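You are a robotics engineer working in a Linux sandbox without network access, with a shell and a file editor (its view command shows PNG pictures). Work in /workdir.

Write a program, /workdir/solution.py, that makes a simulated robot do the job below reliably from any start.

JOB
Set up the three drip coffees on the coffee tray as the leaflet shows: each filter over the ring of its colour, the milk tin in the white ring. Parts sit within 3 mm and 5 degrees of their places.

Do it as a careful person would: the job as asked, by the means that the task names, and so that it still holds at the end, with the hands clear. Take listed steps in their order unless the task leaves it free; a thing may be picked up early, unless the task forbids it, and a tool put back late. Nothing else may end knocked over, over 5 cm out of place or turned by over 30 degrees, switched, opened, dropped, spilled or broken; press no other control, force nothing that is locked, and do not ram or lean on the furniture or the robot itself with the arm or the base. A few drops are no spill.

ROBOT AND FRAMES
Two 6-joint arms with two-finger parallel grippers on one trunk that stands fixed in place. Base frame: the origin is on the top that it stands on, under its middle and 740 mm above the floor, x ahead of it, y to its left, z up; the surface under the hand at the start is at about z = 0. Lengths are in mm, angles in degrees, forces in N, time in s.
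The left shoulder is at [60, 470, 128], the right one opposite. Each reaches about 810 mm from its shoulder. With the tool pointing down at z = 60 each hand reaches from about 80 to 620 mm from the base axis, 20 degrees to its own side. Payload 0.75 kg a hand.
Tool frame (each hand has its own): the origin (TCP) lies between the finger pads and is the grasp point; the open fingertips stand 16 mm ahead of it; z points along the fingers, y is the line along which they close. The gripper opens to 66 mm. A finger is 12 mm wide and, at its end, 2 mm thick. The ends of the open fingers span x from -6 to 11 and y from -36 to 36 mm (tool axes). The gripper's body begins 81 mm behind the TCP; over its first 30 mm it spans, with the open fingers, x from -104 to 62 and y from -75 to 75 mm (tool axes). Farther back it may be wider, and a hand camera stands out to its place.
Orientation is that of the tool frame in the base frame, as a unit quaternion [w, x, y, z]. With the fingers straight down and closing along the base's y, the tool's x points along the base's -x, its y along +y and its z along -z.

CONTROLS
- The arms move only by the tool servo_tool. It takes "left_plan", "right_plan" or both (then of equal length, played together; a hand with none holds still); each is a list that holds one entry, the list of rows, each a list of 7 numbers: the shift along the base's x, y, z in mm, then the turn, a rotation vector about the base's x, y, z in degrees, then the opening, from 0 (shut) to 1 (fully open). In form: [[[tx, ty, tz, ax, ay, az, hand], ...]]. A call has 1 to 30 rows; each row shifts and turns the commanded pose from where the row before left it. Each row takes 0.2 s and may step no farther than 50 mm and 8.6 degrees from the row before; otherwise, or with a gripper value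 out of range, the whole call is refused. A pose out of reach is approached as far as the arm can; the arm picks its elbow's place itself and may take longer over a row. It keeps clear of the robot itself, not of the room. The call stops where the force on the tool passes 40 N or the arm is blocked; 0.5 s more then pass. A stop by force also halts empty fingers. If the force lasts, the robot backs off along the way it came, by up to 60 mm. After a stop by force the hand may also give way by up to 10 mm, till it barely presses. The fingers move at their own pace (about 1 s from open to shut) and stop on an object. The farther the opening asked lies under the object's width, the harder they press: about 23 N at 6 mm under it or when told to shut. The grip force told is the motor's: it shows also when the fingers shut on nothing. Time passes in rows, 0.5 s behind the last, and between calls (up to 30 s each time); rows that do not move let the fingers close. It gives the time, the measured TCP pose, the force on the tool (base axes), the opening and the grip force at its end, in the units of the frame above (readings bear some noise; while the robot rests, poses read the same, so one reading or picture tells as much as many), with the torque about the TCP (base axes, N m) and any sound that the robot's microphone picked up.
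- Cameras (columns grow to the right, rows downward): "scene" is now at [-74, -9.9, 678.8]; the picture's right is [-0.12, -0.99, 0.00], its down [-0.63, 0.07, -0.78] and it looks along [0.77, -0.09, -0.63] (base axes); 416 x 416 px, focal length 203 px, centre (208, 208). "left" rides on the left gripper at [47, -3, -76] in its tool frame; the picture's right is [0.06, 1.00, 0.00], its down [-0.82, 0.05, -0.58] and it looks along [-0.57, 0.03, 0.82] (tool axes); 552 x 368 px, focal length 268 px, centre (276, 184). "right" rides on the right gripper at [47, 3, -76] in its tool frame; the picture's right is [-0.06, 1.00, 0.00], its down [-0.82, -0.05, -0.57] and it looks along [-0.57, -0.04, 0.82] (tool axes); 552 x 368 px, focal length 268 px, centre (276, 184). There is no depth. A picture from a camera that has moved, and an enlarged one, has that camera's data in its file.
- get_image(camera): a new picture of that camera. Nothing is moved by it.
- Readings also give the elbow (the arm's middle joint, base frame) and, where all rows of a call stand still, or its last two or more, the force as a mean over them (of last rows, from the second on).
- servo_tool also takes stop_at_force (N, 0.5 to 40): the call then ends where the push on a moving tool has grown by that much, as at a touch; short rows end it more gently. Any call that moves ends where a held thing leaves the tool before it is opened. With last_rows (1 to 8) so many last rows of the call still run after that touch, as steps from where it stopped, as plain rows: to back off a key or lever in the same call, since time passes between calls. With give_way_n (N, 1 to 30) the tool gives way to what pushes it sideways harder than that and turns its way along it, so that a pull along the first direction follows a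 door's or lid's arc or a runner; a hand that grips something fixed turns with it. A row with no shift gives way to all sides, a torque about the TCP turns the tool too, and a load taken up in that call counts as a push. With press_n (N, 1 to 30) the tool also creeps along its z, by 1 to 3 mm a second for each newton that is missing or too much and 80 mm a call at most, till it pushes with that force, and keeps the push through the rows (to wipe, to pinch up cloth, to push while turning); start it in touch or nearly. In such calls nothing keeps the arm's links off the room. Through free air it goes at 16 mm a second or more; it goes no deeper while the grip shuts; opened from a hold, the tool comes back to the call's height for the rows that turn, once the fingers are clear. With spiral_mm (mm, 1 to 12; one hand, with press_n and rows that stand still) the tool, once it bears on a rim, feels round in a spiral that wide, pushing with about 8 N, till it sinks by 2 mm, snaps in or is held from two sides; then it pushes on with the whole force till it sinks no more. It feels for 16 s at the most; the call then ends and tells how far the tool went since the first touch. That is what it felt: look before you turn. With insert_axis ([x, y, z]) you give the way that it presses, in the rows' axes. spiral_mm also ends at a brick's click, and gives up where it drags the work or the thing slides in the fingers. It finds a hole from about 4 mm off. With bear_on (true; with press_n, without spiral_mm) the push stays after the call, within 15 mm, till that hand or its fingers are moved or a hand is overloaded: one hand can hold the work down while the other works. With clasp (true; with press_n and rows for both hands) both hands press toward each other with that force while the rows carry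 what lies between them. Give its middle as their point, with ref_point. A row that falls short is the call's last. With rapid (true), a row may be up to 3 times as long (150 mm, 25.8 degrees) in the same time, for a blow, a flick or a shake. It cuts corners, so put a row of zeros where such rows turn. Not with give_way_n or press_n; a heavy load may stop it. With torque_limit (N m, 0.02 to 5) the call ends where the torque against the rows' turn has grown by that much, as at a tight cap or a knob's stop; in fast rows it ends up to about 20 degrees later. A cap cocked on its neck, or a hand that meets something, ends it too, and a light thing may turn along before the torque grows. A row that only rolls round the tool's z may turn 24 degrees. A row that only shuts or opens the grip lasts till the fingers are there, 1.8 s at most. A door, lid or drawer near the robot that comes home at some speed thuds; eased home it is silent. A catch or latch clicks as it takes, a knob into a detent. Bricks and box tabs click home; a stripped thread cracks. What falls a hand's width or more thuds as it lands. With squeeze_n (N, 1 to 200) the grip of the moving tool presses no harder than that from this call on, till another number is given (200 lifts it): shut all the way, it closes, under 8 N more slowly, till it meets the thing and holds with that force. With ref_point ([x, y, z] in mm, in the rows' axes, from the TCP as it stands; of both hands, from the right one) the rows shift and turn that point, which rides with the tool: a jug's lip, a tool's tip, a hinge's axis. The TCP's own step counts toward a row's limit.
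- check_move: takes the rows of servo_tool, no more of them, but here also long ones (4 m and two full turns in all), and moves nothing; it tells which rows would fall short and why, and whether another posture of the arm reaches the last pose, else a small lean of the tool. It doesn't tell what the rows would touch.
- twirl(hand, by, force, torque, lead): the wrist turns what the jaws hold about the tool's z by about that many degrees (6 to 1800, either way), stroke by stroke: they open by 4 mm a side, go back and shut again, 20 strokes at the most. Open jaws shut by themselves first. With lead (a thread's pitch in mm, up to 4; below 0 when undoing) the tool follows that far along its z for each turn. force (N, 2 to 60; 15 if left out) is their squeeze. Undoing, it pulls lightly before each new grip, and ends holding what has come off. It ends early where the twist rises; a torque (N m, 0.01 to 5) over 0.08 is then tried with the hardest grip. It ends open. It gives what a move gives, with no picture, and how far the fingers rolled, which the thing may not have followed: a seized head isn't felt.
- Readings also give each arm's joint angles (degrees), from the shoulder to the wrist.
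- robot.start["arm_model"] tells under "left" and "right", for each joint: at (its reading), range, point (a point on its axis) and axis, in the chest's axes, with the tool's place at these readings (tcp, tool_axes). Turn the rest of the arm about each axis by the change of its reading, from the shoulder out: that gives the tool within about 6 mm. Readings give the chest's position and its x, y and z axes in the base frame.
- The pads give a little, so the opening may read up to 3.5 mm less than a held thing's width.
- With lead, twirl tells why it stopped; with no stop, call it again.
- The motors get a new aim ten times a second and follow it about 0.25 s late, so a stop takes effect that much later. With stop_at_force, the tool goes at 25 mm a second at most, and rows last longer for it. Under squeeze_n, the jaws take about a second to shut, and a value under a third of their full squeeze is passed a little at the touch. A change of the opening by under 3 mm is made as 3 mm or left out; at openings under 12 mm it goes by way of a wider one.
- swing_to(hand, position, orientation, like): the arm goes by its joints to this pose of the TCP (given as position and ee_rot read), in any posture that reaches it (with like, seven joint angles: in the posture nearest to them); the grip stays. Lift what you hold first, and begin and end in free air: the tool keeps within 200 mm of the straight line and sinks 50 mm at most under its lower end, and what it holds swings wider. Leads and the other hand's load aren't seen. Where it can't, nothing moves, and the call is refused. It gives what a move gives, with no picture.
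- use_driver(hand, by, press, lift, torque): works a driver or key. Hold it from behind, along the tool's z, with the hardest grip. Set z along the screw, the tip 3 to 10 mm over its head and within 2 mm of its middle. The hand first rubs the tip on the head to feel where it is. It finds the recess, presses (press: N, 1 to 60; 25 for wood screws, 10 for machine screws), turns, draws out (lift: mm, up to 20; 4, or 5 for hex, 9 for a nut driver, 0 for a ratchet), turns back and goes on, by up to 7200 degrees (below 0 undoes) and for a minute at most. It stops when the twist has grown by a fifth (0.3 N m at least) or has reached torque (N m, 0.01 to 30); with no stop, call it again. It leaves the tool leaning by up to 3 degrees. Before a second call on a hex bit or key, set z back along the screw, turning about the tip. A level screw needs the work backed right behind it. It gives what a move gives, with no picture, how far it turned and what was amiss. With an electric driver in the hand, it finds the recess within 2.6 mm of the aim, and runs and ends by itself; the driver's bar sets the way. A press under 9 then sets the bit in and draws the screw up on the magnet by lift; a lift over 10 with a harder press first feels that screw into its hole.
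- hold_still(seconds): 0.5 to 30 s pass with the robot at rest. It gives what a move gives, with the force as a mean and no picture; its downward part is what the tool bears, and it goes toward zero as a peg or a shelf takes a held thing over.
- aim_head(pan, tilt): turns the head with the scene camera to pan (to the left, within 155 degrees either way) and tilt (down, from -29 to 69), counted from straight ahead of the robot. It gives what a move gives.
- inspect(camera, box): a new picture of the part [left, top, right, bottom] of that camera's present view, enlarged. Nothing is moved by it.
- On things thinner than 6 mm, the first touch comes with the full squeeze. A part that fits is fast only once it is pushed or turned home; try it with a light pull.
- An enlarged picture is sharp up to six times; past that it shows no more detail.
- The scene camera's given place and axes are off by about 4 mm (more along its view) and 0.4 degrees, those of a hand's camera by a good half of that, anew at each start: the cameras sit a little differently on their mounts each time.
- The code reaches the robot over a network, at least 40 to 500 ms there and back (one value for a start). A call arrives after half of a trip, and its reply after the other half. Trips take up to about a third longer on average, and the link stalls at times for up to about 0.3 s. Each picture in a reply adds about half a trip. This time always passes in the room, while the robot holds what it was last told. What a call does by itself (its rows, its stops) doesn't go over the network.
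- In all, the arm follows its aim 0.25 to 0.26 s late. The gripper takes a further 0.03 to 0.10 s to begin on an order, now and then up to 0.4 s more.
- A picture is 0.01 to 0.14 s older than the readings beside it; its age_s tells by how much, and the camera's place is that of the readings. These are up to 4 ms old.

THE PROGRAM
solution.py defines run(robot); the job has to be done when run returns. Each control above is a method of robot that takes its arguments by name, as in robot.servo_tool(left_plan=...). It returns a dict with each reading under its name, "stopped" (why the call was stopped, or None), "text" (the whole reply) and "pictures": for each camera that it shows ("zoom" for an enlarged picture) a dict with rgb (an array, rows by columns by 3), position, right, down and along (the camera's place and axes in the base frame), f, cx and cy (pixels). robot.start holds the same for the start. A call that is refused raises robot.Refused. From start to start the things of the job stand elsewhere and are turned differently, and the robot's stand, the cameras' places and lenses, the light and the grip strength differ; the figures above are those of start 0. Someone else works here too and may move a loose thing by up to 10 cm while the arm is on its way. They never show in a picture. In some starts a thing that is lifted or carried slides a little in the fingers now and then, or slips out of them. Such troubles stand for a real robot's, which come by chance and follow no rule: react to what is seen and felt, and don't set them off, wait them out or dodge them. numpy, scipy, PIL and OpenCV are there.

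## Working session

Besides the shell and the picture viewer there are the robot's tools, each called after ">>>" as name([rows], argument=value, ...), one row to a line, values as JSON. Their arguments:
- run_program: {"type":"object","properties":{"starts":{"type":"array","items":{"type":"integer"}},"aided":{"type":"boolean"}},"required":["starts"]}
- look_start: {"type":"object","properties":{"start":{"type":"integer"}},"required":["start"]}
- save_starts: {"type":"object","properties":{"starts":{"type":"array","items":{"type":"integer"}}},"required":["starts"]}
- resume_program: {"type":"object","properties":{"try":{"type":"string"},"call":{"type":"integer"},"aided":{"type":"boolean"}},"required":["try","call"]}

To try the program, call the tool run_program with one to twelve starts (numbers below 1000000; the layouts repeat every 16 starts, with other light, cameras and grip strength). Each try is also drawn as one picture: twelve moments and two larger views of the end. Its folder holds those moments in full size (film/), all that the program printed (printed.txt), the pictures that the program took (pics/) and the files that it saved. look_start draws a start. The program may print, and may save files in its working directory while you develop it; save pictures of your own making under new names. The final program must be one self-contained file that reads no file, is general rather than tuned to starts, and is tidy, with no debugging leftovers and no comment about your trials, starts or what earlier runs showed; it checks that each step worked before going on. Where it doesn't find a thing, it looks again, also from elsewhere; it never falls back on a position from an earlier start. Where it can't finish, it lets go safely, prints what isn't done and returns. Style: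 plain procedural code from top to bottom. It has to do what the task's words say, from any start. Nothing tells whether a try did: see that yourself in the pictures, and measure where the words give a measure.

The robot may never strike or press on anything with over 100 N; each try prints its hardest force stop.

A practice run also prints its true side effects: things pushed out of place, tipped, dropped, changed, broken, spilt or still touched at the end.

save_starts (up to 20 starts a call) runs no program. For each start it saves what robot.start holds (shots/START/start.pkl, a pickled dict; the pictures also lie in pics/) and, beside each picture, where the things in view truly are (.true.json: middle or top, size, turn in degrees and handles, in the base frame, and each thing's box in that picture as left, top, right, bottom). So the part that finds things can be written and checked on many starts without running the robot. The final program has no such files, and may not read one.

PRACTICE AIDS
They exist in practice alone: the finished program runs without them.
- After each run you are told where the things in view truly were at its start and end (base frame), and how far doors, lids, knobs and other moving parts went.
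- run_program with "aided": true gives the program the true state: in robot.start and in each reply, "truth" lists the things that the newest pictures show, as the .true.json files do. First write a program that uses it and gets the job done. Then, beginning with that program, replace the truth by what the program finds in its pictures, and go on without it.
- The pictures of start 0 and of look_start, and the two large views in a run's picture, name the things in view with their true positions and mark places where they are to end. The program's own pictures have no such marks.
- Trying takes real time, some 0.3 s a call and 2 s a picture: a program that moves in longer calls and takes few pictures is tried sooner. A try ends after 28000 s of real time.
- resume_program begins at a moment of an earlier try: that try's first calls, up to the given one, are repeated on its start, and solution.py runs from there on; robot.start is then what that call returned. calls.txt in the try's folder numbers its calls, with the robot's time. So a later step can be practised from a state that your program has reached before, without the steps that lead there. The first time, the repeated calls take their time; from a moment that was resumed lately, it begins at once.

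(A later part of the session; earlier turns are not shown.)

```bash
cd /workdir; cp -r src src_v5; cat src/a_head.py src/b_shapes.py src/c_vision.py
```

```text
"""Sets up three drip coffees on the coffee tray, in the order of the leaflet.

Every part is a turned shape of known profile. Its outline is fitted to the edges in
the head camera's enlarged pictures and in the hand cameras' pictures. The same fits
tell where a hand truly is and how a part sits in the fingers.
Lengths are in mm; angles are in radians unless a name or a comment says degrees.
"""
import itertools
from functools import partial

import cv2
import numpy as np
from scipy.optimize import lsq_linear
from scipy.spatial import ConvexHull
from scipy.spatial.transform import Rotation

UP = np.array([0.0, 0.0, 1.0])
DEG = np.pi / 180

# ---------------------------------------------------------------- the parts

# Profiles as (radius, height). "solid" is the cut through the material, "rims" are the
# circles that show as edges ("under": only from below), and "walls" are the faces that
# show as side outlines.
SHAPES = {
    "glass": {
        "solid": [(0, 0), (24.8, 0), (29, 80), (26, 80), (21.8, 10), (0, 10)],
        "rims": [(29, 80), (26, 80), (24.7, 1.5), (21.8, 10)],
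        "walls": [(24.8, 1.5, 28.9, 80)]},
    "tin": {
        "solid": [(0, 0), (25, 0), (25, 52), (0, 52)],
        "rims": [(24.8, 51.7), (24.8, 48), (24.8, 41), (24.8, 11), (24.8, 4), (24.8, 0.3)],
        "walls": [(24.7, 2, 24.7, 50)]},
    "plate": {
        "solid": [(0, 0), (23.3, 0), (23.3, 6.5), (40, 6.5), (40, 8), (28, 8.5), (28, 17),
                  (25.3, 17), (25.3, 8.5), (0, 8.5)],
        "rims": [(40, 7.9), (27.9, 16.9), (25.3, 16.8), (28, 8.7)],
        "walls": []},
    "chamber": {
        "solid": [(0, 0), (23.4, 0), (23.4, 11), (28.4, 16), (28.4, 62), (26, 62), (26, 22),
                  (0, 22)],
        "rims": [(28.5, 62), (26.1, 62), (28.3, 15.8), (23.4, 1.7)],
        "walls": [(28.3, 16, 28.3, 62)]},
    "disc": {
        "solid": [(0, 0), (24, 0), (24, 3), (3, 3), (3, 16), (6.4, 16), (6.4, 32), (0, 32)],
        "rims": [(24.1, 3), (5.6, 32), (6.4, 16.3)],
        "under": [(24.1, 0)],
        "walls": [(6.4, 16, 6.4, 31), (2.9, 3, 2.9, 16)]},
    "lid": {
        "solid": [(0, 0), (24.3, 0), (24.3, 6), (29.8, 6), (29.8, 7.5), (20, 12), (7.5, 14.5),
                  (7.5, 29), (0, 29)],
        "rims": [(29.7, 7.4), (7.2, 28.6), (7.6, 14.6), (24.2, 0.3)],
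        "under": [(29.7, 6)],
        "walls": [(7.5, 15, 7.5, 28)]},
    "handle": {
        "solid": [(0, 28), (5.3, 28), (5.3, 40), (0, 40)],
        "rims": [(4.8, 39.5)],
        "walls": [(5.3, 29, 5.3, 39)]},
    "ring": {
        "solid": [(26.2, 0), (31.2, 0), (31.2, 12), (26.2, 12)],
        "rims": [(31.2, 12), (26.1, 10.9), (31.1, 0.1), (26.2, 0)],
        "walls": []},
}
HANDLE_HEIGHT = 50.0
GRID = 4


def solid_map(profile):
    """The profile as a bitmap over (height, radius), a little shrunk."""
    bitmap = np.zeros((100 * GRID, 100 * GRID), np.uint8)
    cv2.fillPoly(bitmap, [np.int32(np.array(profile) * GRID + [0, 4 * GRID])], 1)
    return cv2.erode(bitmap, np.ones((5, 5), np.uint8)) > 0


SOLIDS = {kind: solid_map(shape["solid"]) for kind, shape in SHAPES.items()}
HEIGHT = {kind: max(z for _, z in shape["solid"]) for kind, shape in SHAPES.items()}
RADIUS = {kind: max(r for r, _ in shape["solid"]) for kind, shape in SHAPES.items()}


def turn(vector):
    return Rotation.from_rotvec(vector).as_matrix()


def turn_of(matrix):
    return Rotation.from_matrix(matrix).as_rotvec()


def about_z(angle):
    c, s = np.cos(angle), np.sin(angle)
    return np.array([[c, -s, 0], [s, c, 0], [0, 0, 1.0]])


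def about_y(angle):
    c, s = np.cos(angle), np.sin(angle)
    return np.array([[c, 0, s], [0, 1.0, 0], [-s, 0, c]])


def unit(vectors):
    return vectors / np.maximum(np.linalg.norm(vectors, axis=-1, keepdims=True), 1e-9)


def new_part(kind, colour, position, rotation=None):
    """A part's place "p" is the middle of its underside, and "R" holds its axes."""
    return {"kind": kind, "colour": colour, "p": np.array(position, float),
            "R": np.eye(3) if rotation is None else np.array(rotation, float)}


def middle_of(part):
    return part["p"] + part["R"][:, 2] * HEIGHT[part["kind"]] / 2


def tilt_of(part):
    return np.arccos(np.clip(part["R"][2, 2], -1, 1))


def is_fallen(part):
    return tilt_of(part) > 55 * DEG


def top_heading(part):
    return np.arctan2(part["R"][1, 2], part["R"][0, 2])


def pieces_of(part):
    """The turned shapes that make up a part, each as (kind, origin, axes)."""
    pieces = [(part["kind"], part["p"], part["R"])] if part["kind"] in SHAPES else []
    if part["kind"] == "chamber" and part.get("handles"):
        hub = part["p"] + HANDLE_HEIGHT * part["R"][:, 2]
        pieces += [("handle", hub, part["R"] @ about_y(side * np.pi / 2)) for side in (1, -1)]
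    return pieces


def skin_of_part(part):
    """Points all over a part, in its own frame."""
    around = np.linspace(0, 2 * np.pi, 16, endpoint=False)
    points = []
    for kind, origin, axes in pieces_of(dict(part, p=np.zeros(3), R=np.eye(3))):
        profile = np.array(SHAPES[kind]["solid"], float)
        for r, z in np.vstack([profile, (profile[1:] + profile[:-1]) / 2]):
            points.append(np.c_[r * np.cos(around), r * np.sin(around), np.full(16, z)] @ axes.T + origin)
    return np.vstack(points)


def skin_in_place(part):
    return skin_of_part(part) @ part["R"].T + part["p"]


def outline(part, eye, spacing):
    """Points and tangents of all the edges of a part, as seen from the eye."""
    points, tangents = [], []
    for start, end in part.get("lines", []):
        count = max(2, int(np.linalg.norm(end - start) / spacing))
        line = start + np.outer((np.arange(count) + 0.5) / count, end - start)
        points.append(line @ part["R"].T + part["p"])
        tangents.append(np.tile(part["R"] @ unit(end - start), (count, 1)))
    for kind, origin, axes in pieces_of(part):
        ex, ey, ez = (eye - origin) @ axes
        own_points, own_tangents = [], []
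        for r, z in SHAPES[kind]["rims"] + (SHAPES[kind].get("under", []) if ez < 0 else []):
            a = np.linspace(0, 2 * np.pi, max(8, int(2 * np.pi * r / spacing)), endpoint=False)
            own_points.append(np.c_[r * np.cos(a), r * np.sin(a), np.full(len(a), z)])
            own_tangents.append(np.c_[-np.sin(a), np.cos(a), np.zeros(len(a))])
        for r0, z0, r1, z1 in SHAPES[kind]["walls"]:
            cosine = (r0 + (r1 - r0) / (z1 - z0) * (ez - z0)) / max(np.hypot(ex, ey), 1e-6)
            if abs(cosine) > 0.9:
                continue
            count = max(2, int((z1 - z0) / spacing))
            for side in (1, -1):
                a = np.arctan2(ey, ex) + side * np.arccos(cosine)
                foot = np.array([r0 * np.cos(a), r0 * np.sin(a), z0])
                run = np.array([r1 * np.cos(a), r1 * np.sin(a), z1]) - foot
                own_points.append(foot + np.outer((np.arange(count) + 0.5) / count, run))
                own_tangents.append(np.tile(unit(run), (count, 1)))
        points.append(np.vstack(own_points) @ axes.T + origin)
        tangents.append(np.vstack(own_tangents) @ axes.T)
    return np.vstack(points), np.vstack(tangents)


def hidden_by_parts(points, eye, parts):
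    """Which of the points an opaque part hides from the eye."""
    hidden = np.zeros(len(points), bool)
    rays = unit(eye - points)
    for part in parts:
        if part["kind"] == "glass":
            continue
        for kind, origin, axes in pieces_of(part):
            size = np.hypot(RADIUS[kind], HEIGHT[kind] / 2)
            to_middle = origin + axes[:, 2] * HEIGHT[kind] / 2 - points
            along = np.sum(to_middle * rays, 1)
            half = np.sqrt(np.maximum(size ** 2 - np.sum(to_middle ** 2, 1) + along ** 2, 0))
            near = np.flatnonzero((half > 0) & (along + half > 1) & ~hidden)
            if not len(near):
                continue
            first = np.maximum(along - half, 0.5)[near, None]
            steps = first + np.linspace(0, 1, 90) * ((along + half)[near, None] - first)
            local = (((points[near] - origin) @ axes)[:, None]
                     + steps[..., None] * (rays[near] @ axes)[:, None])
            column = np.minimum(np.hypot(local[..., 0], local[..., 1]), 99) * GRID
            row = np.clip(local[..., 2] + 4, 0, 99) * GRID
            hidden[near] = SOLIDS[kind][row.astype(int), column.astype(int)].any(1)
    return hidden


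# ---------------------------------------------------------------- pictures and edge fits

def view_of(picture):
    """A picture made ready for edge searches. The columns of "R" are the camera's axes."""
    left, _, right = np.linalg.svd(np.array([picture[k] for k in ("right", "down", "along")]).T)
    rgb = picture["rgb"]
    tones = cv2.GaussianBlur(rgb.astype(np.float32), (0, 0), 0.6)
    return {"rgb": rgb, "tones": tones, "p": np.array(picture["position"], float),
            "R": left @ right, "f": picture["f"], "blocks": [],
            "centre": np.array([picture["cx"], picture["cy"]]) - 0.5}


def project(view, points):
    local = (np.asarray(points, float) - view["p"]) @ view["R"]
    return view["centre"] + view["f"] * local[..., :2] / np.maximum(local[..., 2:], 1.0)


def inside(view, pixels, margin):
    height, width = view["rgb"].shape[:2]
    return ((pixels >= margin).all(-1) & (pixels[..., 0] < width - 1 - margin)
            & (pixels[..., 1] < height - 1 - margin))


def hidden_by_robot(view, points):
    """Which points lie behind one of the view's convex blocks, given in the camera's frame."""
    points = (points - view["p"]) @ view["R"]
    hidden = np.zeros(len(points), bool)
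    for planes in view["blocks"]:
        start = points @ planes[:, :3].T + planes[:, 3]
        change = planes[:, 3] - start
        crossing = -start / np.where(np.abs(change) < 1e-9, 1e-9, change)
        enter = np.where(change < 0, crossing, 0).max(1)
        leave = np.where(change >= 0, crossing, 1).min(1)
        hidden |= np.maximum(enter, 0) < np.minimum(leave, 1)
    return hidden


def visible_outline(view, part, parts, spacing=None):
    """The part's edge points that this view can show, with their tangents."""
    if spacing is None:
        spacing = np.clip(4 * np.linalg.norm(part["p"] - view["p"]) / view["f"], 1.5, 6)
    points, tangents = outline(part, view["p"], spacing)
    keep = inside(view, project(view, points), 3) & ((points - view["p"]) @ view["R"][:, 2] > 20)
    points, tangents = points[keep], tangents[keep]
    keep = ~hidden_by_robot(view, points)
    points, tangents = points[keep], tangents[keep]
    others = [other for other in parts if other is not part]
    keep = ~hidden_by_parts(points, view["p"], [part] + others)
    return points[keep], tangents[keep]


def tones_on(view, part, parts, circles):
    """The picture's colours where it shows the given circles of a part."""
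    a = np.linspace(0, 2 * np.pi, 40, endpoint=False)
    points = np.vstack([np.c_[r * np.cos(a), r * np.sin(a), np.full(40, z)] for r, z in circles])
    points = points @ part["R"].T + part["p"]
    points = points[inside(view, project(view, points), 1)]
    points = points[~hidden_by_robot(view, points)]
    points = points[~hidden_by_parts(points, view["p"], [part] + parts)]
    column, row = np.rint(project(view, points)).astype(int).T
    return view["tones"][row, column]


def green_edge(view, glass):
    """All round a glass, whether the picture is a little greener inside its outline than outside."""
    hull = cv2.convexHull(np.float32(project(view, skin_in_place(glass))))[:, 0]
    border = np.vstack([np.linspace(a, b, int(np.linalg.norm(b - a)) + 1, endpoint=False)
                        for a, b in zip(hull, np.roll(hull, 1, 0))])
    sides = hull.mean(0) + np.multiply.outer([0.85, 1.15], border - hull.mean(0))
    sides = np.int32(np.rint(sides[:, inside(view, sides, 1).all(0)]))
    tones = np.log(view["tones"][sides[..., 1], sides[..., 0]] + 20)
    inner, outer = tones[..., 1] - tones[..., 0]
    return (inner > outer + 0.015) & (inner < outer + 0.25)


def colour_credit(view, part, parts):
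    """What a fallen glass gains or loses as a find by its tint, and a fallen tin by its blue bands."""
    if part["kind"] not in ("glass", "tin") or not is_fallen(part):
        return 0
    if part["kind"] == "glass":
        votes = green_edge(view, part)
    else:
        red, green, blue = tones_on(view, part, parts, [(25, 7.5), (25, 44.5)]).T + 20
        votes = (blue > 1.5 * red) & (blue > 1.15 * green)
    return 0.4 * (votes.mean() - 0.5) if len(votes) > 10 else 0


def pixels_and_normals(view, points, tangents):
    pixels = project(view, points)
    along = unit(project(view, points + 0.1 * tangents) - pixels)
    return pixels, np.stack([-along[..., 1], along[..., 0]], -1)


def direction_of(normals):
    return np.rint(np.arctan2(normals[:, 1], normals[:, 0]) * 8 / np.pi).astype(int) % 8


def even_weights(normals):
    """Weights that let an outline's directions count alike, so that no straight edge passes for it."""
    directions = direction_of(normals)
    weights = 1 / (np.bincount(directions)[directions] + len(normals) / 16)
    return weights / weights.sum()


def nearest_edges(view, pixels, normals, reach):
    """For each pixel, the offset along its normal to the likeliest edge, and its strength."""
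    count = int(2 * np.ceil(reach)) + 3
    offsets = np.arange(-count, count + 1) * 0.5
    tones = 0
    for shift in (-1.5, 0, 1.5):
        line = (pixels + shift * normals[:, ::-1] * [1, -1])[:, None] \
            + offsets[:, None] * normals[:, None]
        tones = tones + cv2.remap(view["tones"], np.float32(line), None, cv2.INTER_LINEAR,
                                  borderMode=cv2.BORDER_REPLICATE) / 3
    slope = np.linalg.norm(tones[:, 2:] - tones[:, :-2], axis=2)
    slope *= 100 / (tones.mean((1, 2))[:, None] + 60)
    before, here, after = slope[:, :-2], slope[:, 1:-1], slope[:, 2:]
    offsets = offsets[2:-2]
    merit = np.where((here > before) & (here >= after), here / (here + 8), 0)
    merit = merit * np.exp(-(offsets / reach) ** 2)
    best = np.arange(len(pixels)), merit.argmax(1)
    bend = np.minimum(before[best] - 2 * here[best] + after[best], -1e-6)
    offset = offsets[best[1]] + np.clip(0.25 * (before[best] - after[best]) / bend, -0.3, 0.3)
    return offset, np.where(merit[best] > 0, here[best] ** 2 / (here[best] ** 2 + 12), 0)


def shift_body(body, twist, pivot):
    """Shifts a part or a view by twist[:3] and turns it about the pivot by twist[3:]."""
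    rotation = turn(twist[3:])
    body["p"] = pivot + rotation @ (body["p"] - pivot) + twist[:3]
    body["R"] = rotation @ body["R"]


def loose(bodies, shift, degrees, pivot):
    """One unknown of a fit: bodies that move as one, and how far they may be off."""
    spread = np.r_[np.broadcast_to(shift, 3), np.broadcast_to(degrees, 3) * DEG]
    return {"bodies": bodies, "pivot": np.array(pivot, float), "twist": np.zeros(6),
            "prior": np.diag(1 / spread ** 2)}


def fit(sightings, unknowns, parts, reaches=(5, 3, 2, 1.5, 1.5)):
    """Moves the unknowns until the outlines of the (view, part) sightings lie on edges.

    Returns, for each sighting, the share of its outline that found an edge and the
    number of its points. Each unknown gets "spread", how unsure it still is.
    """
    size = 6 * len(unknowns)
    local = []
    for round_number, reach in enumerate(reaches):
        if round_number in (0, 2):
            local = [visible_outline(view, part, parts) for view, part in sightings]
            local = [((points - part["p"]) @ part["R"], tangents @ part["R"])
                     for (points, tangents), (_, part) in zip(local, sightings)]
        rows, misses, weights, support = [np.zeros((0, size))], [[]], [[]], []
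        for (view, part), (points, tangents) in zip(sightings, local):
            if len(points) < 4:
                support.append((0.0, 0))
                continue
            points, tangents = points @ part["R"].T + part["p"], tangents @ part["R"].T
            pixels, normals = pixels_and_normals(view, points, tangents)
            miss, strength = nearest_edges(view, pixels, normals, reach)
            support.append((strength * (np.abs(miss) < 1.0) @ even_weights(normals), len(points)))
            depth = (points - view["p"]) @ view["R"][:, 2]
            outward = np.sum(normals * (pixels - view["centre"]), 1)
            slope = np.c_[view["f"] * normals, -outward] @ view["R"].T / depth[:, None]
            row = np.zeros((len(points), size))
            for k, unknown in enumerate(unknowns):
                sign = (any(body is part for body in unknown["bodies"])
                        - any(body is view for body in unknown["bodies"]))
                if sign:
                    arm = points - unknown["pivot"] - unknown["twist"][:3]
                    row[:, 6 * k:6 * k + 6] = sign * np.c_[slope, np.cross(arm, slope)]
            rows.append(row)
            misses.append(miss)
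            weights.append(strength)
        rows, misses, weights = np.vstack(rows), np.hstack(misses), np.hstack(weights)
        prior = np.zeros((size, size))
        for k, unknown in enumerate(unknowns):
            prior[6 * k:6 * k + 6, 6 * k:6 * k + 6] = unknown["prior"]
        so_far = np.hstack([unknown["twist"] for unknown in unknowns])
        step = np.zeros(size)
        for _ in range(4):
            weight = weights / (1 + ((misses - rows @ step) / (0.4 * reach)) ** 2) ** 2
            evidence = rows.T @ (rows * weight[:, None])
            step = np.linalg.solve(evidence + prior, rows.T @ (weight * misses) - prior @ so_far)
        for k, unknown in enumerate(unknowns):
            own = slice(6 * k, 6 * k + 6)
            for body in unknown["bodies"]:
                shift_body(body, step[own], unknown["pivot"] + unknown["twist"][:3])
            unknown["twist"] = unknown["twist"] + step[own]
            unknown["spread"] = np.linalg.inv(evidence + prior)[own, own]
    return [(share + colour_credit(view, part, parts), count)
            for (share, count), (view, part) in zip(support, sightings)]


def edge_maps(view, blur):
    """For eight directions, how clearly an edge with that normal lies at each pixel."""
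    key = ("maps", blur)
    if key not in view:
        tones = 100 * np.log(view["tones"] + 60)
        gx, gy = cv2.Sobel(tones, cv2.CV_32F, 1, 0) / 8, cv2.Sobel(tones, cv2.CV_32F, 0, 1) / 8
        xx, xy, yy = (gx * gx).sum(2), (gx * gy).sum(2), (gy * gy).sum(2)
        maps = []
        for angle in np.arange(8) * np.pi / 8:
            c, s = np.float32(np.cos(angle)), np.float32(np.sin(angle))
            power = np.maximum(c * c * xx + 2 * c * s * xy + s * s * yy, 0)
            clear = cv2.GaussianBlur(power / (xx + yy + 8) * (power / (xx + yy + 1e-3)) ** 2,
                                     (0, 0), blur)
            maps.append(clear - 0.7 * cv2.blur(clear, (21, 21)))
        view[key] = np.pad(np.array(maps), ((0, 0), (1, 1), (1, 1)))
    return view[key]


def edge_score(view, pixels, normals, blur):
    """The mean edge clarity over the last axis of an array of pixels."""
    maps = edge_maps(view, blur)
    column = np.clip(pixels[..., 0] + 1.5, 0, maps.shape[2] - 1).astype(int)
    row = np.clip(pixels[..., 1] + 1.5, 0, maps.shape[1] - 1).astype(int)
    return maps[direction_of(normals), row, column] @ even_weights(normals)


def best_twist(view, points, tangents, twists, pivot, blur=1.0):
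    """Of many small motions of an outline, the one that lays it best on the edges."""
    pick = slice(None, None, len(points) // 250 + 1)
    points, tangents = points[pick], tangents[pick]
    _, normals = pixels_and_normals(view, points, tangents)
    scores = []
    for chunk in np.array_split(twists, len(twists) // 2000 + 1):
        moved = (points - pivot) @ turn(chunk[:, 3:]).transpose(0, 2, 1) + pivot
        scores.append(edge_score(view, project(view, moved + chunk[:, None, :3]), normals, blur))
    scores = np.hstack(scores)
    return twists[scores.argmax()], scores.max()


def twist_grid(*axes):
    """All sums of steps along the given (twist of one step, steps to either side) axes."""
    counts = np.array(list(itertools.product(*[range(-n, n + 1) for _, n in axes])))
    return counts @ np.array([step for step, _ in axes], float)
```

```bash
cd /workdir; cat src/d_arm.py src/e_survey.py
```

```text
# ---------------------------------------------------------------- the arm's geometry

HANDS = ("left", "right")
SHOULDER = {"left": np.array([60.0, 470, 128.1]), "right": np.array([60.0, -470, 128.1])}
POST_TOP = np.array([0.0, 0, 190])
UPPER_ARM, FOREARM, WRIST = 305.85, 300.0, 199.8
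ELBOW_OFFSET = 11.23 * DEG
LOWEST = np.array([-170, -95, 13, -120, 14, -170]) * DEG
HIGHEST = np.array([170, 69, 165, 120, 120, 170]) * DEG
FULL_OPENING = 66.0
HOME = {"left": np.array([300.0, 430, 300]), "right": np.array([300.0, -470, 300])}


def pointing(azimuth, lean):
    """The tool's axes with the fingers leaning from straight down toward the azimuth."""
    return about_z(azimuth) @ about_y(np.pi - lean)


def forward(hand, q):
    """The tool's position and axes, and each joint's axis and a point on it."""
    heading = about_z(q[0])
    elbow = SHOULDER[hand] + heading @ about_y(q[1] + ELBOW_OFFSET)[:, 2] * UPPER_ARM
    forearm = heading @ about_y(q[1] + q[2])
    wrist = elbow + forearm[:, 2] * FOREARM
    rolled = forearm @ about_z(q[3])
    axes = rolled @ about_y(q[4]) @ about_z(q[5])
    joint_axes = np.array([UP, heading[:, 1], heading[:, 1], forearm[:, 2], rolled[:, 1], axes[:, 2]])
    joint_points = np.array([SHOULDER[hand], SHOULDER[hand], elbow, wrist, wrist, wrist])
    return wrist + axes[:, 2] * WRIST, axes, joint_axes, joint_points


def inverse(hand, position, axes):
    """The joint angles for a pose of the tool, and the reach that is left over."""
    wrist = position - WRIST * axes[:, 2] - SHOULDER[hand]
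    heading, out = np.arctan2(wrist[1], wrist[0]), np.hypot(wrist[0], wrist[1])
    span = np.hypot(out, wrist[2])
    cosine = (span ** 2 - UPPER_ARM ** 2 - FOREARM ** 2) / (2 * UPPER_ARM * FOREARM)
    bend = np.arccos(np.clip(cosine, -1, 1))
    raised = np.arctan2(out, wrist[2]) - np.arctan2(FOREARM * np.sin(bend),
                                                    UPPER_ARM + FOREARM * np.cos(bend))
    m = (about_z(heading) @ about_y(raised + bend)).T @ axes
    q = [heading, raised - ELBOW_OFFSET, bend + ELBOW_OFFSET, np.arctan2(m[1, 2], m[0, 2]),
         np.arccos(np.clip(m[2, 2], -1, 1)), np.arctan2(m[2, 1], -m[2, 0])]
    return np.array(q), UPPER_ARM + FOREARM - span


def reach_left(hand, pose):
    """How much farther the arm could stretch at this pose; below zero if it can't take it."""
    q, left_over = inverse(hand, *pose)
    return left_over if (q > LOWEST).all() and (q < HIGHEST).all() else min(left_over, -1)


def leaned(hand, pose, spare):
    """The pose, leaning outward as much more as it takes to leave that reach to spare."""
    position, axes = pose
    for _ in range(12):
        q, left_over = inverse(hand, position, axes)
        if left_over > spare:
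            break
        axes = turn(about_z(q[0])[:, 1] * (left_over - spare - 0.5) / WRIST) @ axes
    return position, axes


def gravity_torques(hand, q):
    """What the arm's weight asks of each joint, in N m."""
    _, axes, joint_axes, points = forward(hand, q)
    masses = [((points[1] + points[2]) / 2, 0.8), ((points[2] + points[3]) / 2, 0.75),
              (points[3] + 70 * axes[:, 2], 0.8)]
    return np.array([sum(mass * np.cross(UP, middle - points[joint]) @ joint_axes[joint]
                         for middle, mass in masses[first:]) * 9.81e-3
                     for joint, first in enumerate((0, 0, 1, 2, 2, 2))])


def slab(*levels):
    """The corners of a convex block from levels (z, x from, x to, y from, y to)."""
    return np.array([[x, y, z] for z, x0, x1, y0, y1 in levels
                     for x in (x0, x1) for y in (y0, y1)], float)


def planes_of(corners):
    return np.unique(np.round(ConvexHull(corners).equations, 5), axis=0)


def skin_of(corners, spacing):
    """Points on the side faces and the two ends of a slab."""
    levels = corners.reshape(-1, 2, 2, 3)
    points = []
    for upper, lower in zip(levels, levels[1:]):
        count = int(np.abs(upper - lower).max() / spacing) + 2
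        for share in np.linspace(0, 1, count):
            low, high = (upper + share * (lower - upper))[[0, 1], [0, 1]]
            xs, ys = (np.linspace(low[k], high[k], int((high - low)[k] / spacing) + 2) for k in (0, 1))
            points += [[x, y, low[2]] for x in xs for y in ys
                       if share in (0, 1) or x in xs[[0, -1]] or y in ys[[0, -1]]]
    return np.array(points)


# The gripper in its tool frame. The finger is given with its pad at y = 0.
FINGER = slab((16.5, -3, 7.5, 0, 2.5), (-15, -14, 19, 0, 14), (-46, -26, 30, 0, 22),
              (-70, -20, 24, 0, 22))
GRIPPER = [slab((-68, -22, 22, -77, 77), (-95, -22, 22, -77, 77)),
           slab((-92, -46, 22, -22, 22), (-215, -46, 32, -32, 32)),
           slab((-85, -128, -45, -28, 28), (-132, -128, -45, -28, 28)),
           slab((-71, 20, 50, -12, 12), (-83, 20, 60, -12, 12), (-93, 20, 60, -12, 12))]
FINGER_PLANES = planes_of(FINGER)
GRIPPER_PLANES = [planes_of(corners) for corners in GRIPPER]
FINGER_SKIN = np.vstack([skin_of(FINGER[:8], 6), skin_of(FINGER[4:], 16)])
GRIPPER_SKIN = np.vstack([skin_of(corners, 20) for corners in GRIPPER])
PAD = np.array([[x, 0, 16.5 - depth] for depth in np.arange(0, 20, 0.5)
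                for x in np.linspace(-3 - depth / 3, 7.5 + depth / 3, int(21 + depth * 4 / 3))])
# The edges of the open fingers that the hand's camera sees against the background.
FINGER_LINES = np.array([[[7.1, -33, 16.7], [-2.7, -33, 16.3]], [[-3.4, -33, 7.6], [-11.6, -33, -40.5]],
                         [[8.4, -40.3, 10.2], [19.5, -37, -21.9]], [[7.1, 33, 16.7], [-2.8, 33, 16.4]],
                         [[-3.4, 33, 7.6], [-11.6, 33, -40.5]], [[8.3, 40.6, 10.5], [17.4, 38.7, -16.6]]])


def placed_planes(planes, position, axes, margin=0):
    normals = planes[:, :3] @ axes.T
    return np.c_[normals, planes[:, 3] - normals @ position - margin]


def gripper_blocks(pose, opening, margin, with_body):
    """The gripper as convex blocks in the base frame, to tell what it hides."""
    finger = FINGER_PLANES - np.outer(FINGER_PLANES[:, 1] * opening / 2, [0, 0, 0, 1])
    blocks = [finger, finger * [1, -1, 1, 1]] + (GRIPPER_PLANES if with_body else [])
    return [placed_planes(planes, *pose, margin) for planes in blocks]


# ---------------------------------------------------------------- finding things

COLOURS, COLOURED = ("teal", "gold", "red"), ("plate", "chamber", "lid")
HUES = {"red": 0, "gold": 45, "teal": 182}
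# Circles (radius, height) on the faces that show a part's colour.
PAINTED = {"plate": [(34, 8)], "chamber": [(28.4, 52)], "lid": [(21, 12), (14, 0)],
           "ring": [(28.7, 12)], "disc": [(14, 3), (14, 0)], "tin": [(14, 52)], "glass": [(27, 45)]}
BLUE_PRINT, RED_PRINT = ([(25, z) for z in heights] for heights in (range(30, 37), range(16, 23)))
COUNT = {"tin": 1, "glass": 3, "plate": 3, "chamber": 3, "disc": 3, "lid": 3}
FOOT = 24.0
# How far from upright a dropped part may come to rest, propped up or fallen over, in degrees.
TIPPED = {"glass": (22, 87), "tin": (22, 90), "plate": (22,), "chamber": (22, 46, 71, 90),
          "disc": (22, 122), "lid": (22, 139)}
MAT_FROM, MAT_TO, MAT_TOP = np.array([-139.5, -399]), np.array([178.5, 399]), 8.0
TRAY_HALF, TRAY_TOP, RING_OFFSET = 102.5, 22.0, 52.0
WORK_AREA = np.array([[270.0, -600], [720, 430]])
SCAN_STEP = 2.0
TABLE_AREA = np.array([[-120.0, -630], [700, 620]])


def stitched(whole, tiles):
    """Enlarged pictures of one view as one picture, each as bright as the whole view."""
    f = tiles[0]["f"]
    corner = np.min([[-tile["cx"], -tile["cy"]] for tile in tiles], 0)
    size = np.max([tile["rgb"].shape[1::-1] - np.array([tile["cx"], tile["cy"]])
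                   for tile in tiles], 0) - corner
    size = tuple(int(side) for side in size)
    total, weights = 0, 1e-6
    for tile in tiles:
        height, width = tile["rgb"].shape[:2]
        scale = f / whole["f"]
        left, top = np.rint([whole["cx"] - tile["cx"] / scale, whole["cy"] - tile["cy"] / scale])
        crop = whole["rgb"][int(top):int(top + height / scale), int(left):int(left + width / scale)]
        levels = np.linspace(5, 95, 5)
        toned = np.interp(tile["rgb"], np.r_[0, np.percentile(tile["rgb"], levels), 256],
                          np.r_[0, np.percentile(crop, levels), 256]).astype(np.float32)
        rows, columns = np.arange(height), np.arange(width)
        feather = np.outer(np.minimum(rows, rows[::-1]) + 0.1,
                           np.minimum(columns, columns[::-1]) + 0.1).astype(np.float32)
        shift = np.c_[np.eye(2), -np.array([tile["cx"], tile["cy"]]) - corner]
        weight = cv2.warpAffine(feather, shift, size)[..., None]
        total = total + weight * cv2.warpAffine(toned, shift, size, borderMode=cv2.BORDER_REPLICATE)
        weights = weights + weight
    return dict(tiles[0], rgb=np.uint8(np.minimum(total / weights + 0.5, 255)),
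                cx=-corner[0], cy=-corner[1])


def head_tiles(robot, world, corners, side):
    """Enlarged pictures from the head that hold all the given points, each so many pixels wide."""
    pixels = project(world["head"], corners)
    low, high = pixels.min(0), pixels.max(0)
    counts = np.ceil((high - low) / (side - 2)).astype(int)
    stride = np.minimum(side - 2, (high - low - side).clip(0) / np.maximum(counts - 1, 1))
    last = np.array(world["head"]["rgb"].shape[1::-1]) - side
    tiles = []
    for cell in np.ndindex(*counts):
        first = (low + high - side) / 2 + stride * (np.array(cell) - (counts - 1) / 2)
        left, top = (int(v) for v in np.clip(first, 0, last))
        reply = robot.inspect(camera="scene", box=[left, top, left + side, top + side])
        tiles.append(reply["pictures"]["zoom"])
    return tiles


def head_view(world, picture):
    return dict(view_of(picture), p=world["head"]["p"], R=world["head"]["R"])


def box_corners(low, high):
    return np.array(list(itertools.product(*zip(low, high))), float)


def tints_of(view, part, parts):
    """How strongly the part's painted face shows each of the colours."""
    tones = tones_on(view, part, parts, PAINTED[part["kind"]])
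    if len(tones) < 3:
        return dict.fromkeys(HUES, 0)
    hue, saturation, _ = cv2.cvtColor(tones[None], cv2.COLOR_RGB2HSV)[0].T
    apart = {colour: (hue - middle + 180) % 360 - 180 for colour, middle in HUES.items()}
    return {colour: np.percentile(saturation * np.exp(-(apart[colour] / 30) ** 2), 60)
            for colour in HUES}


def read_label(view, tin, parts):
    """Turns a tin end for end if its label shows the red print over the blue."""
    bands = [tones_on(view, tin, parts, circles) for circles in (BLUE_PRINT, RED_PRINT)]
    if min(len(tones) for tones in bands) > 20:
        upper, lower = (np.mean(np.log((tones[:, 2] + 20) / (tones[:, 0] + 20))) for tones in bands)
        if upper < lower - 0.01:
            shift_body(tin, np.r_[0, 0, 0, np.pi * tin["R"][:, 0]], middle_of(tin))


def paint_of(view, part, parts):
    """The part's colour, or None if it is grey or clear."""
    tints = tints_of(view, part, parts)
    colour = max(tints, key=tints.get)
    return colour if tints[colour] > 0.3 else None


def beyond_mat(mat, places):
    """For each place (x, y), the way to it from the nearest point of the mat."""
    local = (places - mat["p"][:2]) @ mat["R"][:2, :2]
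    return (local - np.clip(local, MAT_FROM, MAT_TO)) @ mat["R"][:2, :2].T


def depth_in_mat(mat, place):
    """How far inside the mat's edge a place lies; less than zero outside."""
    local = (place[:2] - mat["p"][:2]) @ mat["R"][:2, :2]
    return min((local - MAT_FROM).min(), (MAT_TO - local).min())


def on_tray(world, places):
    """For each place (x, y), whether it is on the tray, and whether a foot there is on a ring."""
    local = np.abs((places - world["tray"]["p"][:2]) @ world["tray"]["R"][:2, :2])
    from_ring = np.linalg.norm(local - RING_OFFSET, axis=1)
    on = local.max(1) < TRAY_HALF
    return on, on & (from_ring > 4) & (from_ring < RADIUS["ring"] + FOOT)


def resting(world, places):
    """How an upright part rests at each place: on the tray, the mat, its edge or the table."""
    beyond = beyond_mat(world["mat"], places)
    gap = np.linalg.norm(beyond, axis=1)
    tilt = np.where((gap > 0) & (gap < FOOT), np.arcsin(MAT_TOP / (FOOT + gap)), 0)
    on, on_ring = on_tray(world, places)
    height = np.where(on, TRAY_TOP + 8 * on_ring, np.where(gap > 0, FOOT * np.sin(tilt), MAT_TOP))
    hinge = unit(np.c_[-beyond[:, 1], beyond[:, 0], np.zeros(len(gap))])
    return np.c_[places, height], turn(hinge * tilt[:, None])


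def lying_offset(kind, axes):
    """The place of a fallen part with these axes, from the point on the ground under its middle."""
    lowest = (np.array(SHAPES[kind]["solid"]) @ [-np.linalg.norm(axes[:2, 2]), axes[2, 2]]).min()
    return np.r_[-axes[:2, 2] * HEIGHT[kind] / 2, -lowest]


def lying(world, kind, tilt, heading, places):
    """How a fallen part lies with its middle at each place and its top toward the heading."""
    axes = about_z(heading) @ about_y(tilt)
    return resting(world, places)[0] + lying_offset(kind, axes), np.tile(axes, (len(places), 1, 1))


def anywhere(points):
    return np.full(len(points), 0.5)


def changed_at(world, points):
    """For each point, from 0 to 1, whether the head sees something new there."""
    last = np.array(world["changed"].shape[::-1]) - 1
    column, row = np.rint(project(world["head"], points)).astype(int).clip(0, last).T
    return world["changed"][row, column]


def scan(view, kind, area, poses_at, parts, likely=anywhere):
    """How well a part's outline fits at the likely places of a grid over the area."""
    xs, ys = (np.arange(low, high, SCAN_STEP) for low, high in zip(*area))
    grid = np.stack(np.meshgrid(xs, ys, indexing="ij"), -1)
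    chosen = likely(np.insert(grid.reshape(-1, 2), 2, 25, 1)).reshape(grid.shape[:2]) > 0.1
    scores = np.zeros(grid.shape[:2], np.float32)
    for i, j in itertools.product(range(0, len(xs), 35), range(0, len(ys), 35)):
        block = np.s_[i:i + 35, j:j + 35]
        if not chosen[block].any():
            continue
        positions, rotations = poses_at(grid[block][chosen[block]])
        sample = new_part(kind, None, positions.mean(0), rotations[len(rotations) // 2])
        points, tangents = outline(sample, view["p"], 2 * SCAN_STEP)
        seen = ~hidden_by_parts(points, view["p"], [sample] + parts)
        if seen.sum() < 10:
            continue
        _, normals = pixels_and_normals(view, points[seen], tangents[seen])
        local = (points[seen] - sample["p"]) @ sample["R"]
        pixels = project(view, local @ rotations.transpose(0, 2, 1) + positions[:, None])
        scores[block][chosen[block]] = edge_score(view, pixels, normals, 1.5)
    return grid, scores


def guesses(view, world, kind, area, ways, parts, likely):
    """The part at the places where it fits best, each in the best of the ways that it may rest."""
    grids, scores = zip(*[scan(view, kind, area, way, parts, likely) for way in ways])
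    choice, scores = np.argmax(scores, 0), np.max(scores, 0)
    cells = np.argwhere((scores == cv2.dilate(scores, np.ones((11, 11)))) & (scores > 0))
    cells = cells[np.argsort(-scores[tuple(cells.T)])[:40]]
    poses = [ways[choice[i, j]](grids[0][i, j][None]) for i, j in cells]
    found = [new_part(kind, None, position[0], rotation[0]) for position, rotation in poses]
    return [part for part in found if not any(claims_same_place(view, part, other) for other in parts)
            and not all(world.get("leaflet", [[0, 0, 0, 1]]) @ np.r_[middle_of(part), 1] < 0)][:14]


def rests_level(world, part):
    """Whether the part is about upright, and away from the edges that it could lean on."""
    depth = depth_in_mat(world["mat"], part["p"])
    on_ring = on_tray(world, part["p"][None, :2])[1][0]
    off_tray = np.abs((part["p"] - world["tray"]["p"]) @ world["tray"]["R"])[:2].max() - TRAY_HALF
    return (tilt_of(part) < 4 * DEG and not on_ring and not -FOOT - 3 < depth < 4
            and not -4 < off_tray < RADIUS[part["kind"]])


def freedom(world, part):
    """The unknown for a part at rest: it keeps its height and stays level where it must."""
    if rests_level(world, part):
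        return loose([part], [5, 5, 0.2], [0.1, 0.1, 3], part["p"])
    return loose([part], [5, 5, 1.5], [4, 4, 3], part["p"])


def tilts_and_shifts(part, shifts, degrees, tilts):
    """Twists on a grid: shifts along the base's axes, and tilts of the part's own axis."""
    return twist_grid(*[(np.r_[way, 0, 0, 0] * step, count) for way, (step, count) in zip(np.eye(3), shifts)],
                      *[(np.r_[0, 0, 0, hinge] * degrees * DEG, tilts) for hinge in part["R"].T[:2]])


def settle(view, world, part, parts):
    """Fits a part that was roughly found, and returns the share of its outline that fits."""
    if not rests_level(world, part):
        points, tangents = visible_outline(view, part, parts)
        if len(points) > 10:
            pivot = points.mean(0)
            twists = tilts_and_shifts(part, [(1.5, 2)] * 2, 3, 4)
            shift_body(part, best_twist(view, points, tangents, twists, pivot)[0], pivot)
    share, count = fit([(view, part)], [freedom(world, part)], parts, (4, 3, 2, 1.5))[0]
    return share * min(1, count / 40)


def turn_handles(view, part, parts):
    """Turns a chamber about its axis till its black handles lie where the picture shows them."""
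    part["handles"] = False
    angles = np.arange(0, 180, 2) * DEG
    knob = np.array([[side * out, across, HANDLE_HEIGHT + up] for side in (1, -1)
                     for out in (31, 35, 39) for across, up in ((0, 5), (4, 2), (-4, 2), (0, -2))])
    points = np.vstack([knob @ (part["R"] @ about_z(angle)).T + part["p"] for angle in angles])
    pixels = project(view, points)
    seen = (inside(view, pixels, 1) & ~hidden_by_parts(points, view["p"], [part] + parts)
            & ~hidden_by_robot(view, points))
    if seen.mean() < 0.3:
        return
    column, row = np.rint(pixels[seen]).astype(int).T
    tones = view["tones"][row, column]
    light = np.percentile(tones.max(1), 70)
    black = np.exp(-(np.ptp(tones, axis=1) / (0.12 * light)) ** 2 - (tones.max(1) / (0.6 * light)) ** 2)
    votes = np.zeros(len(points))
    votes[seen] = black - 0.15
    votes = votes.reshape(len(angles), -1).sum(1)
    votes = sum(np.roll(votes, shift) for shift in range(-3, 4))
    part["R"], part["handles"] = part["R"] @ about_z(angles[votes.argmax()]), True


def reaches_into(part, other):
    """Whether a part goes well into the body of a glass, a tin or a chamber."""
    x, y, z = ((skin_in_place(part) - other["p"]) @ other["R"]).T
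    within = (np.hypot(x, y) < FOOT - 4) & (z > 5) & (z < HEIGHT[other["kind"]] - 5)
    return HEIGHT[other["kind"]] > 40 and within.sum() > 2


def claims_same_place(view, part, other):
    """Whether two finds overlap in the room, or show as one thing in the picture."""
    apart = np.linalg.norm((middle_of(part) - middle_of(other))[:2])
    if max(tilt_of(part), tilt_of(other)) > 20 * DEG:
        return apart < 28 or apart < 80 and (reaches_into(part, other) or reaches_into(other, part))
    tops = [each["p"] + each["R"][:, 2] * SHAPES[each["kind"]]["rims"][0][1] for each in (part, other)]
    rays = unit(np.array(tops) - view["p"])
    return apart < 40 or np.linalg.norm(rays[0] - rays[1]) * np.linalg.norm(tops[0] - view["p"]) < 14


def standing(world, but=None):
    return [part for part in world["parts"] + list(world["rings"].values()) if part is not but]


def missing_parts(world):
    """The parts whose places aren't known, each as (kind, colour)."""
    wanted = [(kind, colour) for kind, count in COUNT.items()
              for colour in (COLOURS if kind in COLOURED else [None] * count)]
    for part in world["parts"]:
        wanted.remove((part["kind"], part["colour"]))
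    return wanted


def find_parts(view, world, area, likely=anywhere, tipped_too=False, least=0.42):
    """Looks for the missing parts in an area. Adds those that fit to the world, and returns them."""
    wanted, known, found, candidates = missing_parts(world), standing(world), [], []
    for kind in sorted({kind for kind, _ in wanted}):
        candidates += guesses(view, world, kind, area, [partial(resting, world)], known, likely)
        for tilt in TIPPED[kind] * tipped_too:
            for headings in np.arange(0, 360, 10 if tilt > 30 else 30).reshape(-1, 12):
                ways = [partial(lying, world, kind, tilt * DEG, angle * DEG) for angle in headings]
                candidates += guesses(view, world, kind, area, ways, known, likely)[:8]
    stale = candidates
    while wanted and candidates:
        for part in stale:
            part["share"] = settle(view, world, part, known + found)
            part["share"] += 0.3 * (likely(skin_in_place(part)).mean() - 0.5)
            part["share"] -= 0.15 * sum(np.linalg.norm(middle_of(part) - middle_of(other)) < 15
                                       for other in world["lost"] if other["kind"] == part["kind"])
            part["colour"] = paint_of(view, part, known + found)
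            if (part["kind"], part["colour"]) == ("glass", "teal") or (
                    part["kind"] not in COLOURED and part["colour"] and is_fallen(part)):
                part["colour"], part["share"] = None, 0.8 * part["share"]
        fitting = [part for part in candidates if (part["kind"], part["colour"]) in wanted]
        best = max(fitting, key=lambda part: part["share"], default=None)
        if best is None or best["share"] < least:
            break
        found.append(best)
        wanted.remove((best["kind"], best["colour"]))
        candidates = [part for part in candidates if not claims_same_place(view, part, best)
                      and any(part["kind"] == kind for kind, _ in wanted)]
        stale = [part for part in candidates if np.linalg.norm(part["p"] - best["p"]) < 130]
    world["parts"] += found
    for part in found:
        if part["kind"] == "chamber":
            turn_handles(view, part, standing(world, part))
        if part["kind"] == "tin" and is_fallen(part):
            read_label(view, part, standing(world, part))
    return found


def level_at(height):
    return lambda places: (np.c_[places, np.full(len(places), height)],
                           np.tile(np.eye(3), (len(places), 1, 1)))


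def find_rings(view, parts):
    """The tray's four rings by colour, and the tray's middle and axes; None if unclear."""
    grid, scores = scan(view, "ring", [[330, -330], [660, 280]], level_at(TRAY_TOP), parts)
    corners = box_corners([-RING_OFFSET] * 2, [RING_OFFSET] * 2)
    best = (-np.inf,)
    for yaw in np.arange(-45, 45, 1.5) * DEG:
        offsets = corners @ about_z(yaw)[:2, :2].T
        total = sum(cv2.warpAffine(scores, np.c_[np.eye(2), -offset[::-1] / SCAN_STEP], scores.shape[::-1])
                    for offset in offsets)
        best = max(best, (total.max(), yaw, total.argmax()))
    tray = new_part("tray", None, [*grid.reshape(-1, 2)[best[2]], TRAY_TOP], about_z(best[1]))
    rings = [new_part("ring", None, tray["p"] + tray["R"][:, :2] @ corner) for corner in corners]
    body = loose(rings + [tray], [5, 5, 0.1], [0.05, 0.05, 3], tray["p"])
    support = fit([(view, ring) for ring in rings], [body], parts, (5, 4, 3, 2))
    if np.mean([share for share, _ in support]) < 0.35:
        return None
    tints = [tints_of(view, ring, parts) for ring in rings]
    colours = max(itertools.permutations(COLOURS + ("white",)),
                  key=lambda order: sum(tint.get(colour, 0) for tint, colour in zip(tints, order)))
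    for ring, colour in zip(rings, colours):
        ring["colour"] = colour
    return dict(zip(colours, rings)), tray


def find_mat(view, tray):
    """The mat, which lies under the tray."""
    mat = new_part("mat", None, [*tray["p"][:2], MAT_TOP], tray["R"])
    corners = np.c_[box_corners(MAT_FROM, MAT_TO), np.zeros(4)]
    mat["lines"] = corners[[[0, 1], [1, 3], [3, 2], [2, 0]]]
    steps = np.diag([1, 1, 0, 0, 0, 0.25 * DEG])
    twists = twist_grid((steps[0], 8), (steps[1], 8), (steps[5], 8))
    twist, _ = best_twist(view, *visible_outline(view, mat, []), twists, mat["p"], 1.5)
    shift_body(mat, twist, mat["p"])
    return mat


def find_leaflet(whole):
    """The leaflet's stand as a block, found by the outline of its foot."""
    foot = new_part("stand", None, [200, -30, 0])
    corners = np.c_[box_corners([-95, -210], [95, 210]), np.zeros(4)]
    foot["lines"] = corners[[[0, 1], [1, 3], [3, 2], [2, 0]]]
    steps = np.diag([3, 3, 0, 0, 0, 1.5 * DEG])
    twists = twist_grid((steps[0], 12), (steps[1], 55), (steps[5], 8))
    twist, _ = best_twist(whole, *visible_outline(whole, foot, []), twists, foot["p"])
    shift_body(foot, twist, foot["p"])
    wedge = slab((0, -100, 99, -215, 215), (272, -75, -45, -215, 215))
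    return placed_planes(planes_of(wedge), foot["p"], foot["R"])


def refine_head(view, world, with_mat):
    """Corrects the head camera's height and tilt, by the things that lie level."""
    fixed = list(world["rings"].values()) + [world["mat"]] * with_mat
    unknowns = [loose([view], [0.1, 0.1, 6], [0.5, 0.5, 0.01], world["tray"]["p"]),
                loose(list(world["rings"].values()) + [world["tray"]], [5, 5, 0.05],
                      [0.02, 0.02, 2], world["tray"]["p"]),
                loose([world["mat"]], [5, 5, 0.05], [0.02, 0.02, 2], world["mat"]["p"])]
    unknowns += [freedom(world, part) for part in world["parts"]]
    fit([(view, part) for part in fixed + world["parts"]], unknowns, world["parts"],
        (5, 4, 3, 2, 2, 1.5, 1.5))
    world["head"].update(p=view["p"], R=view["R"])
```

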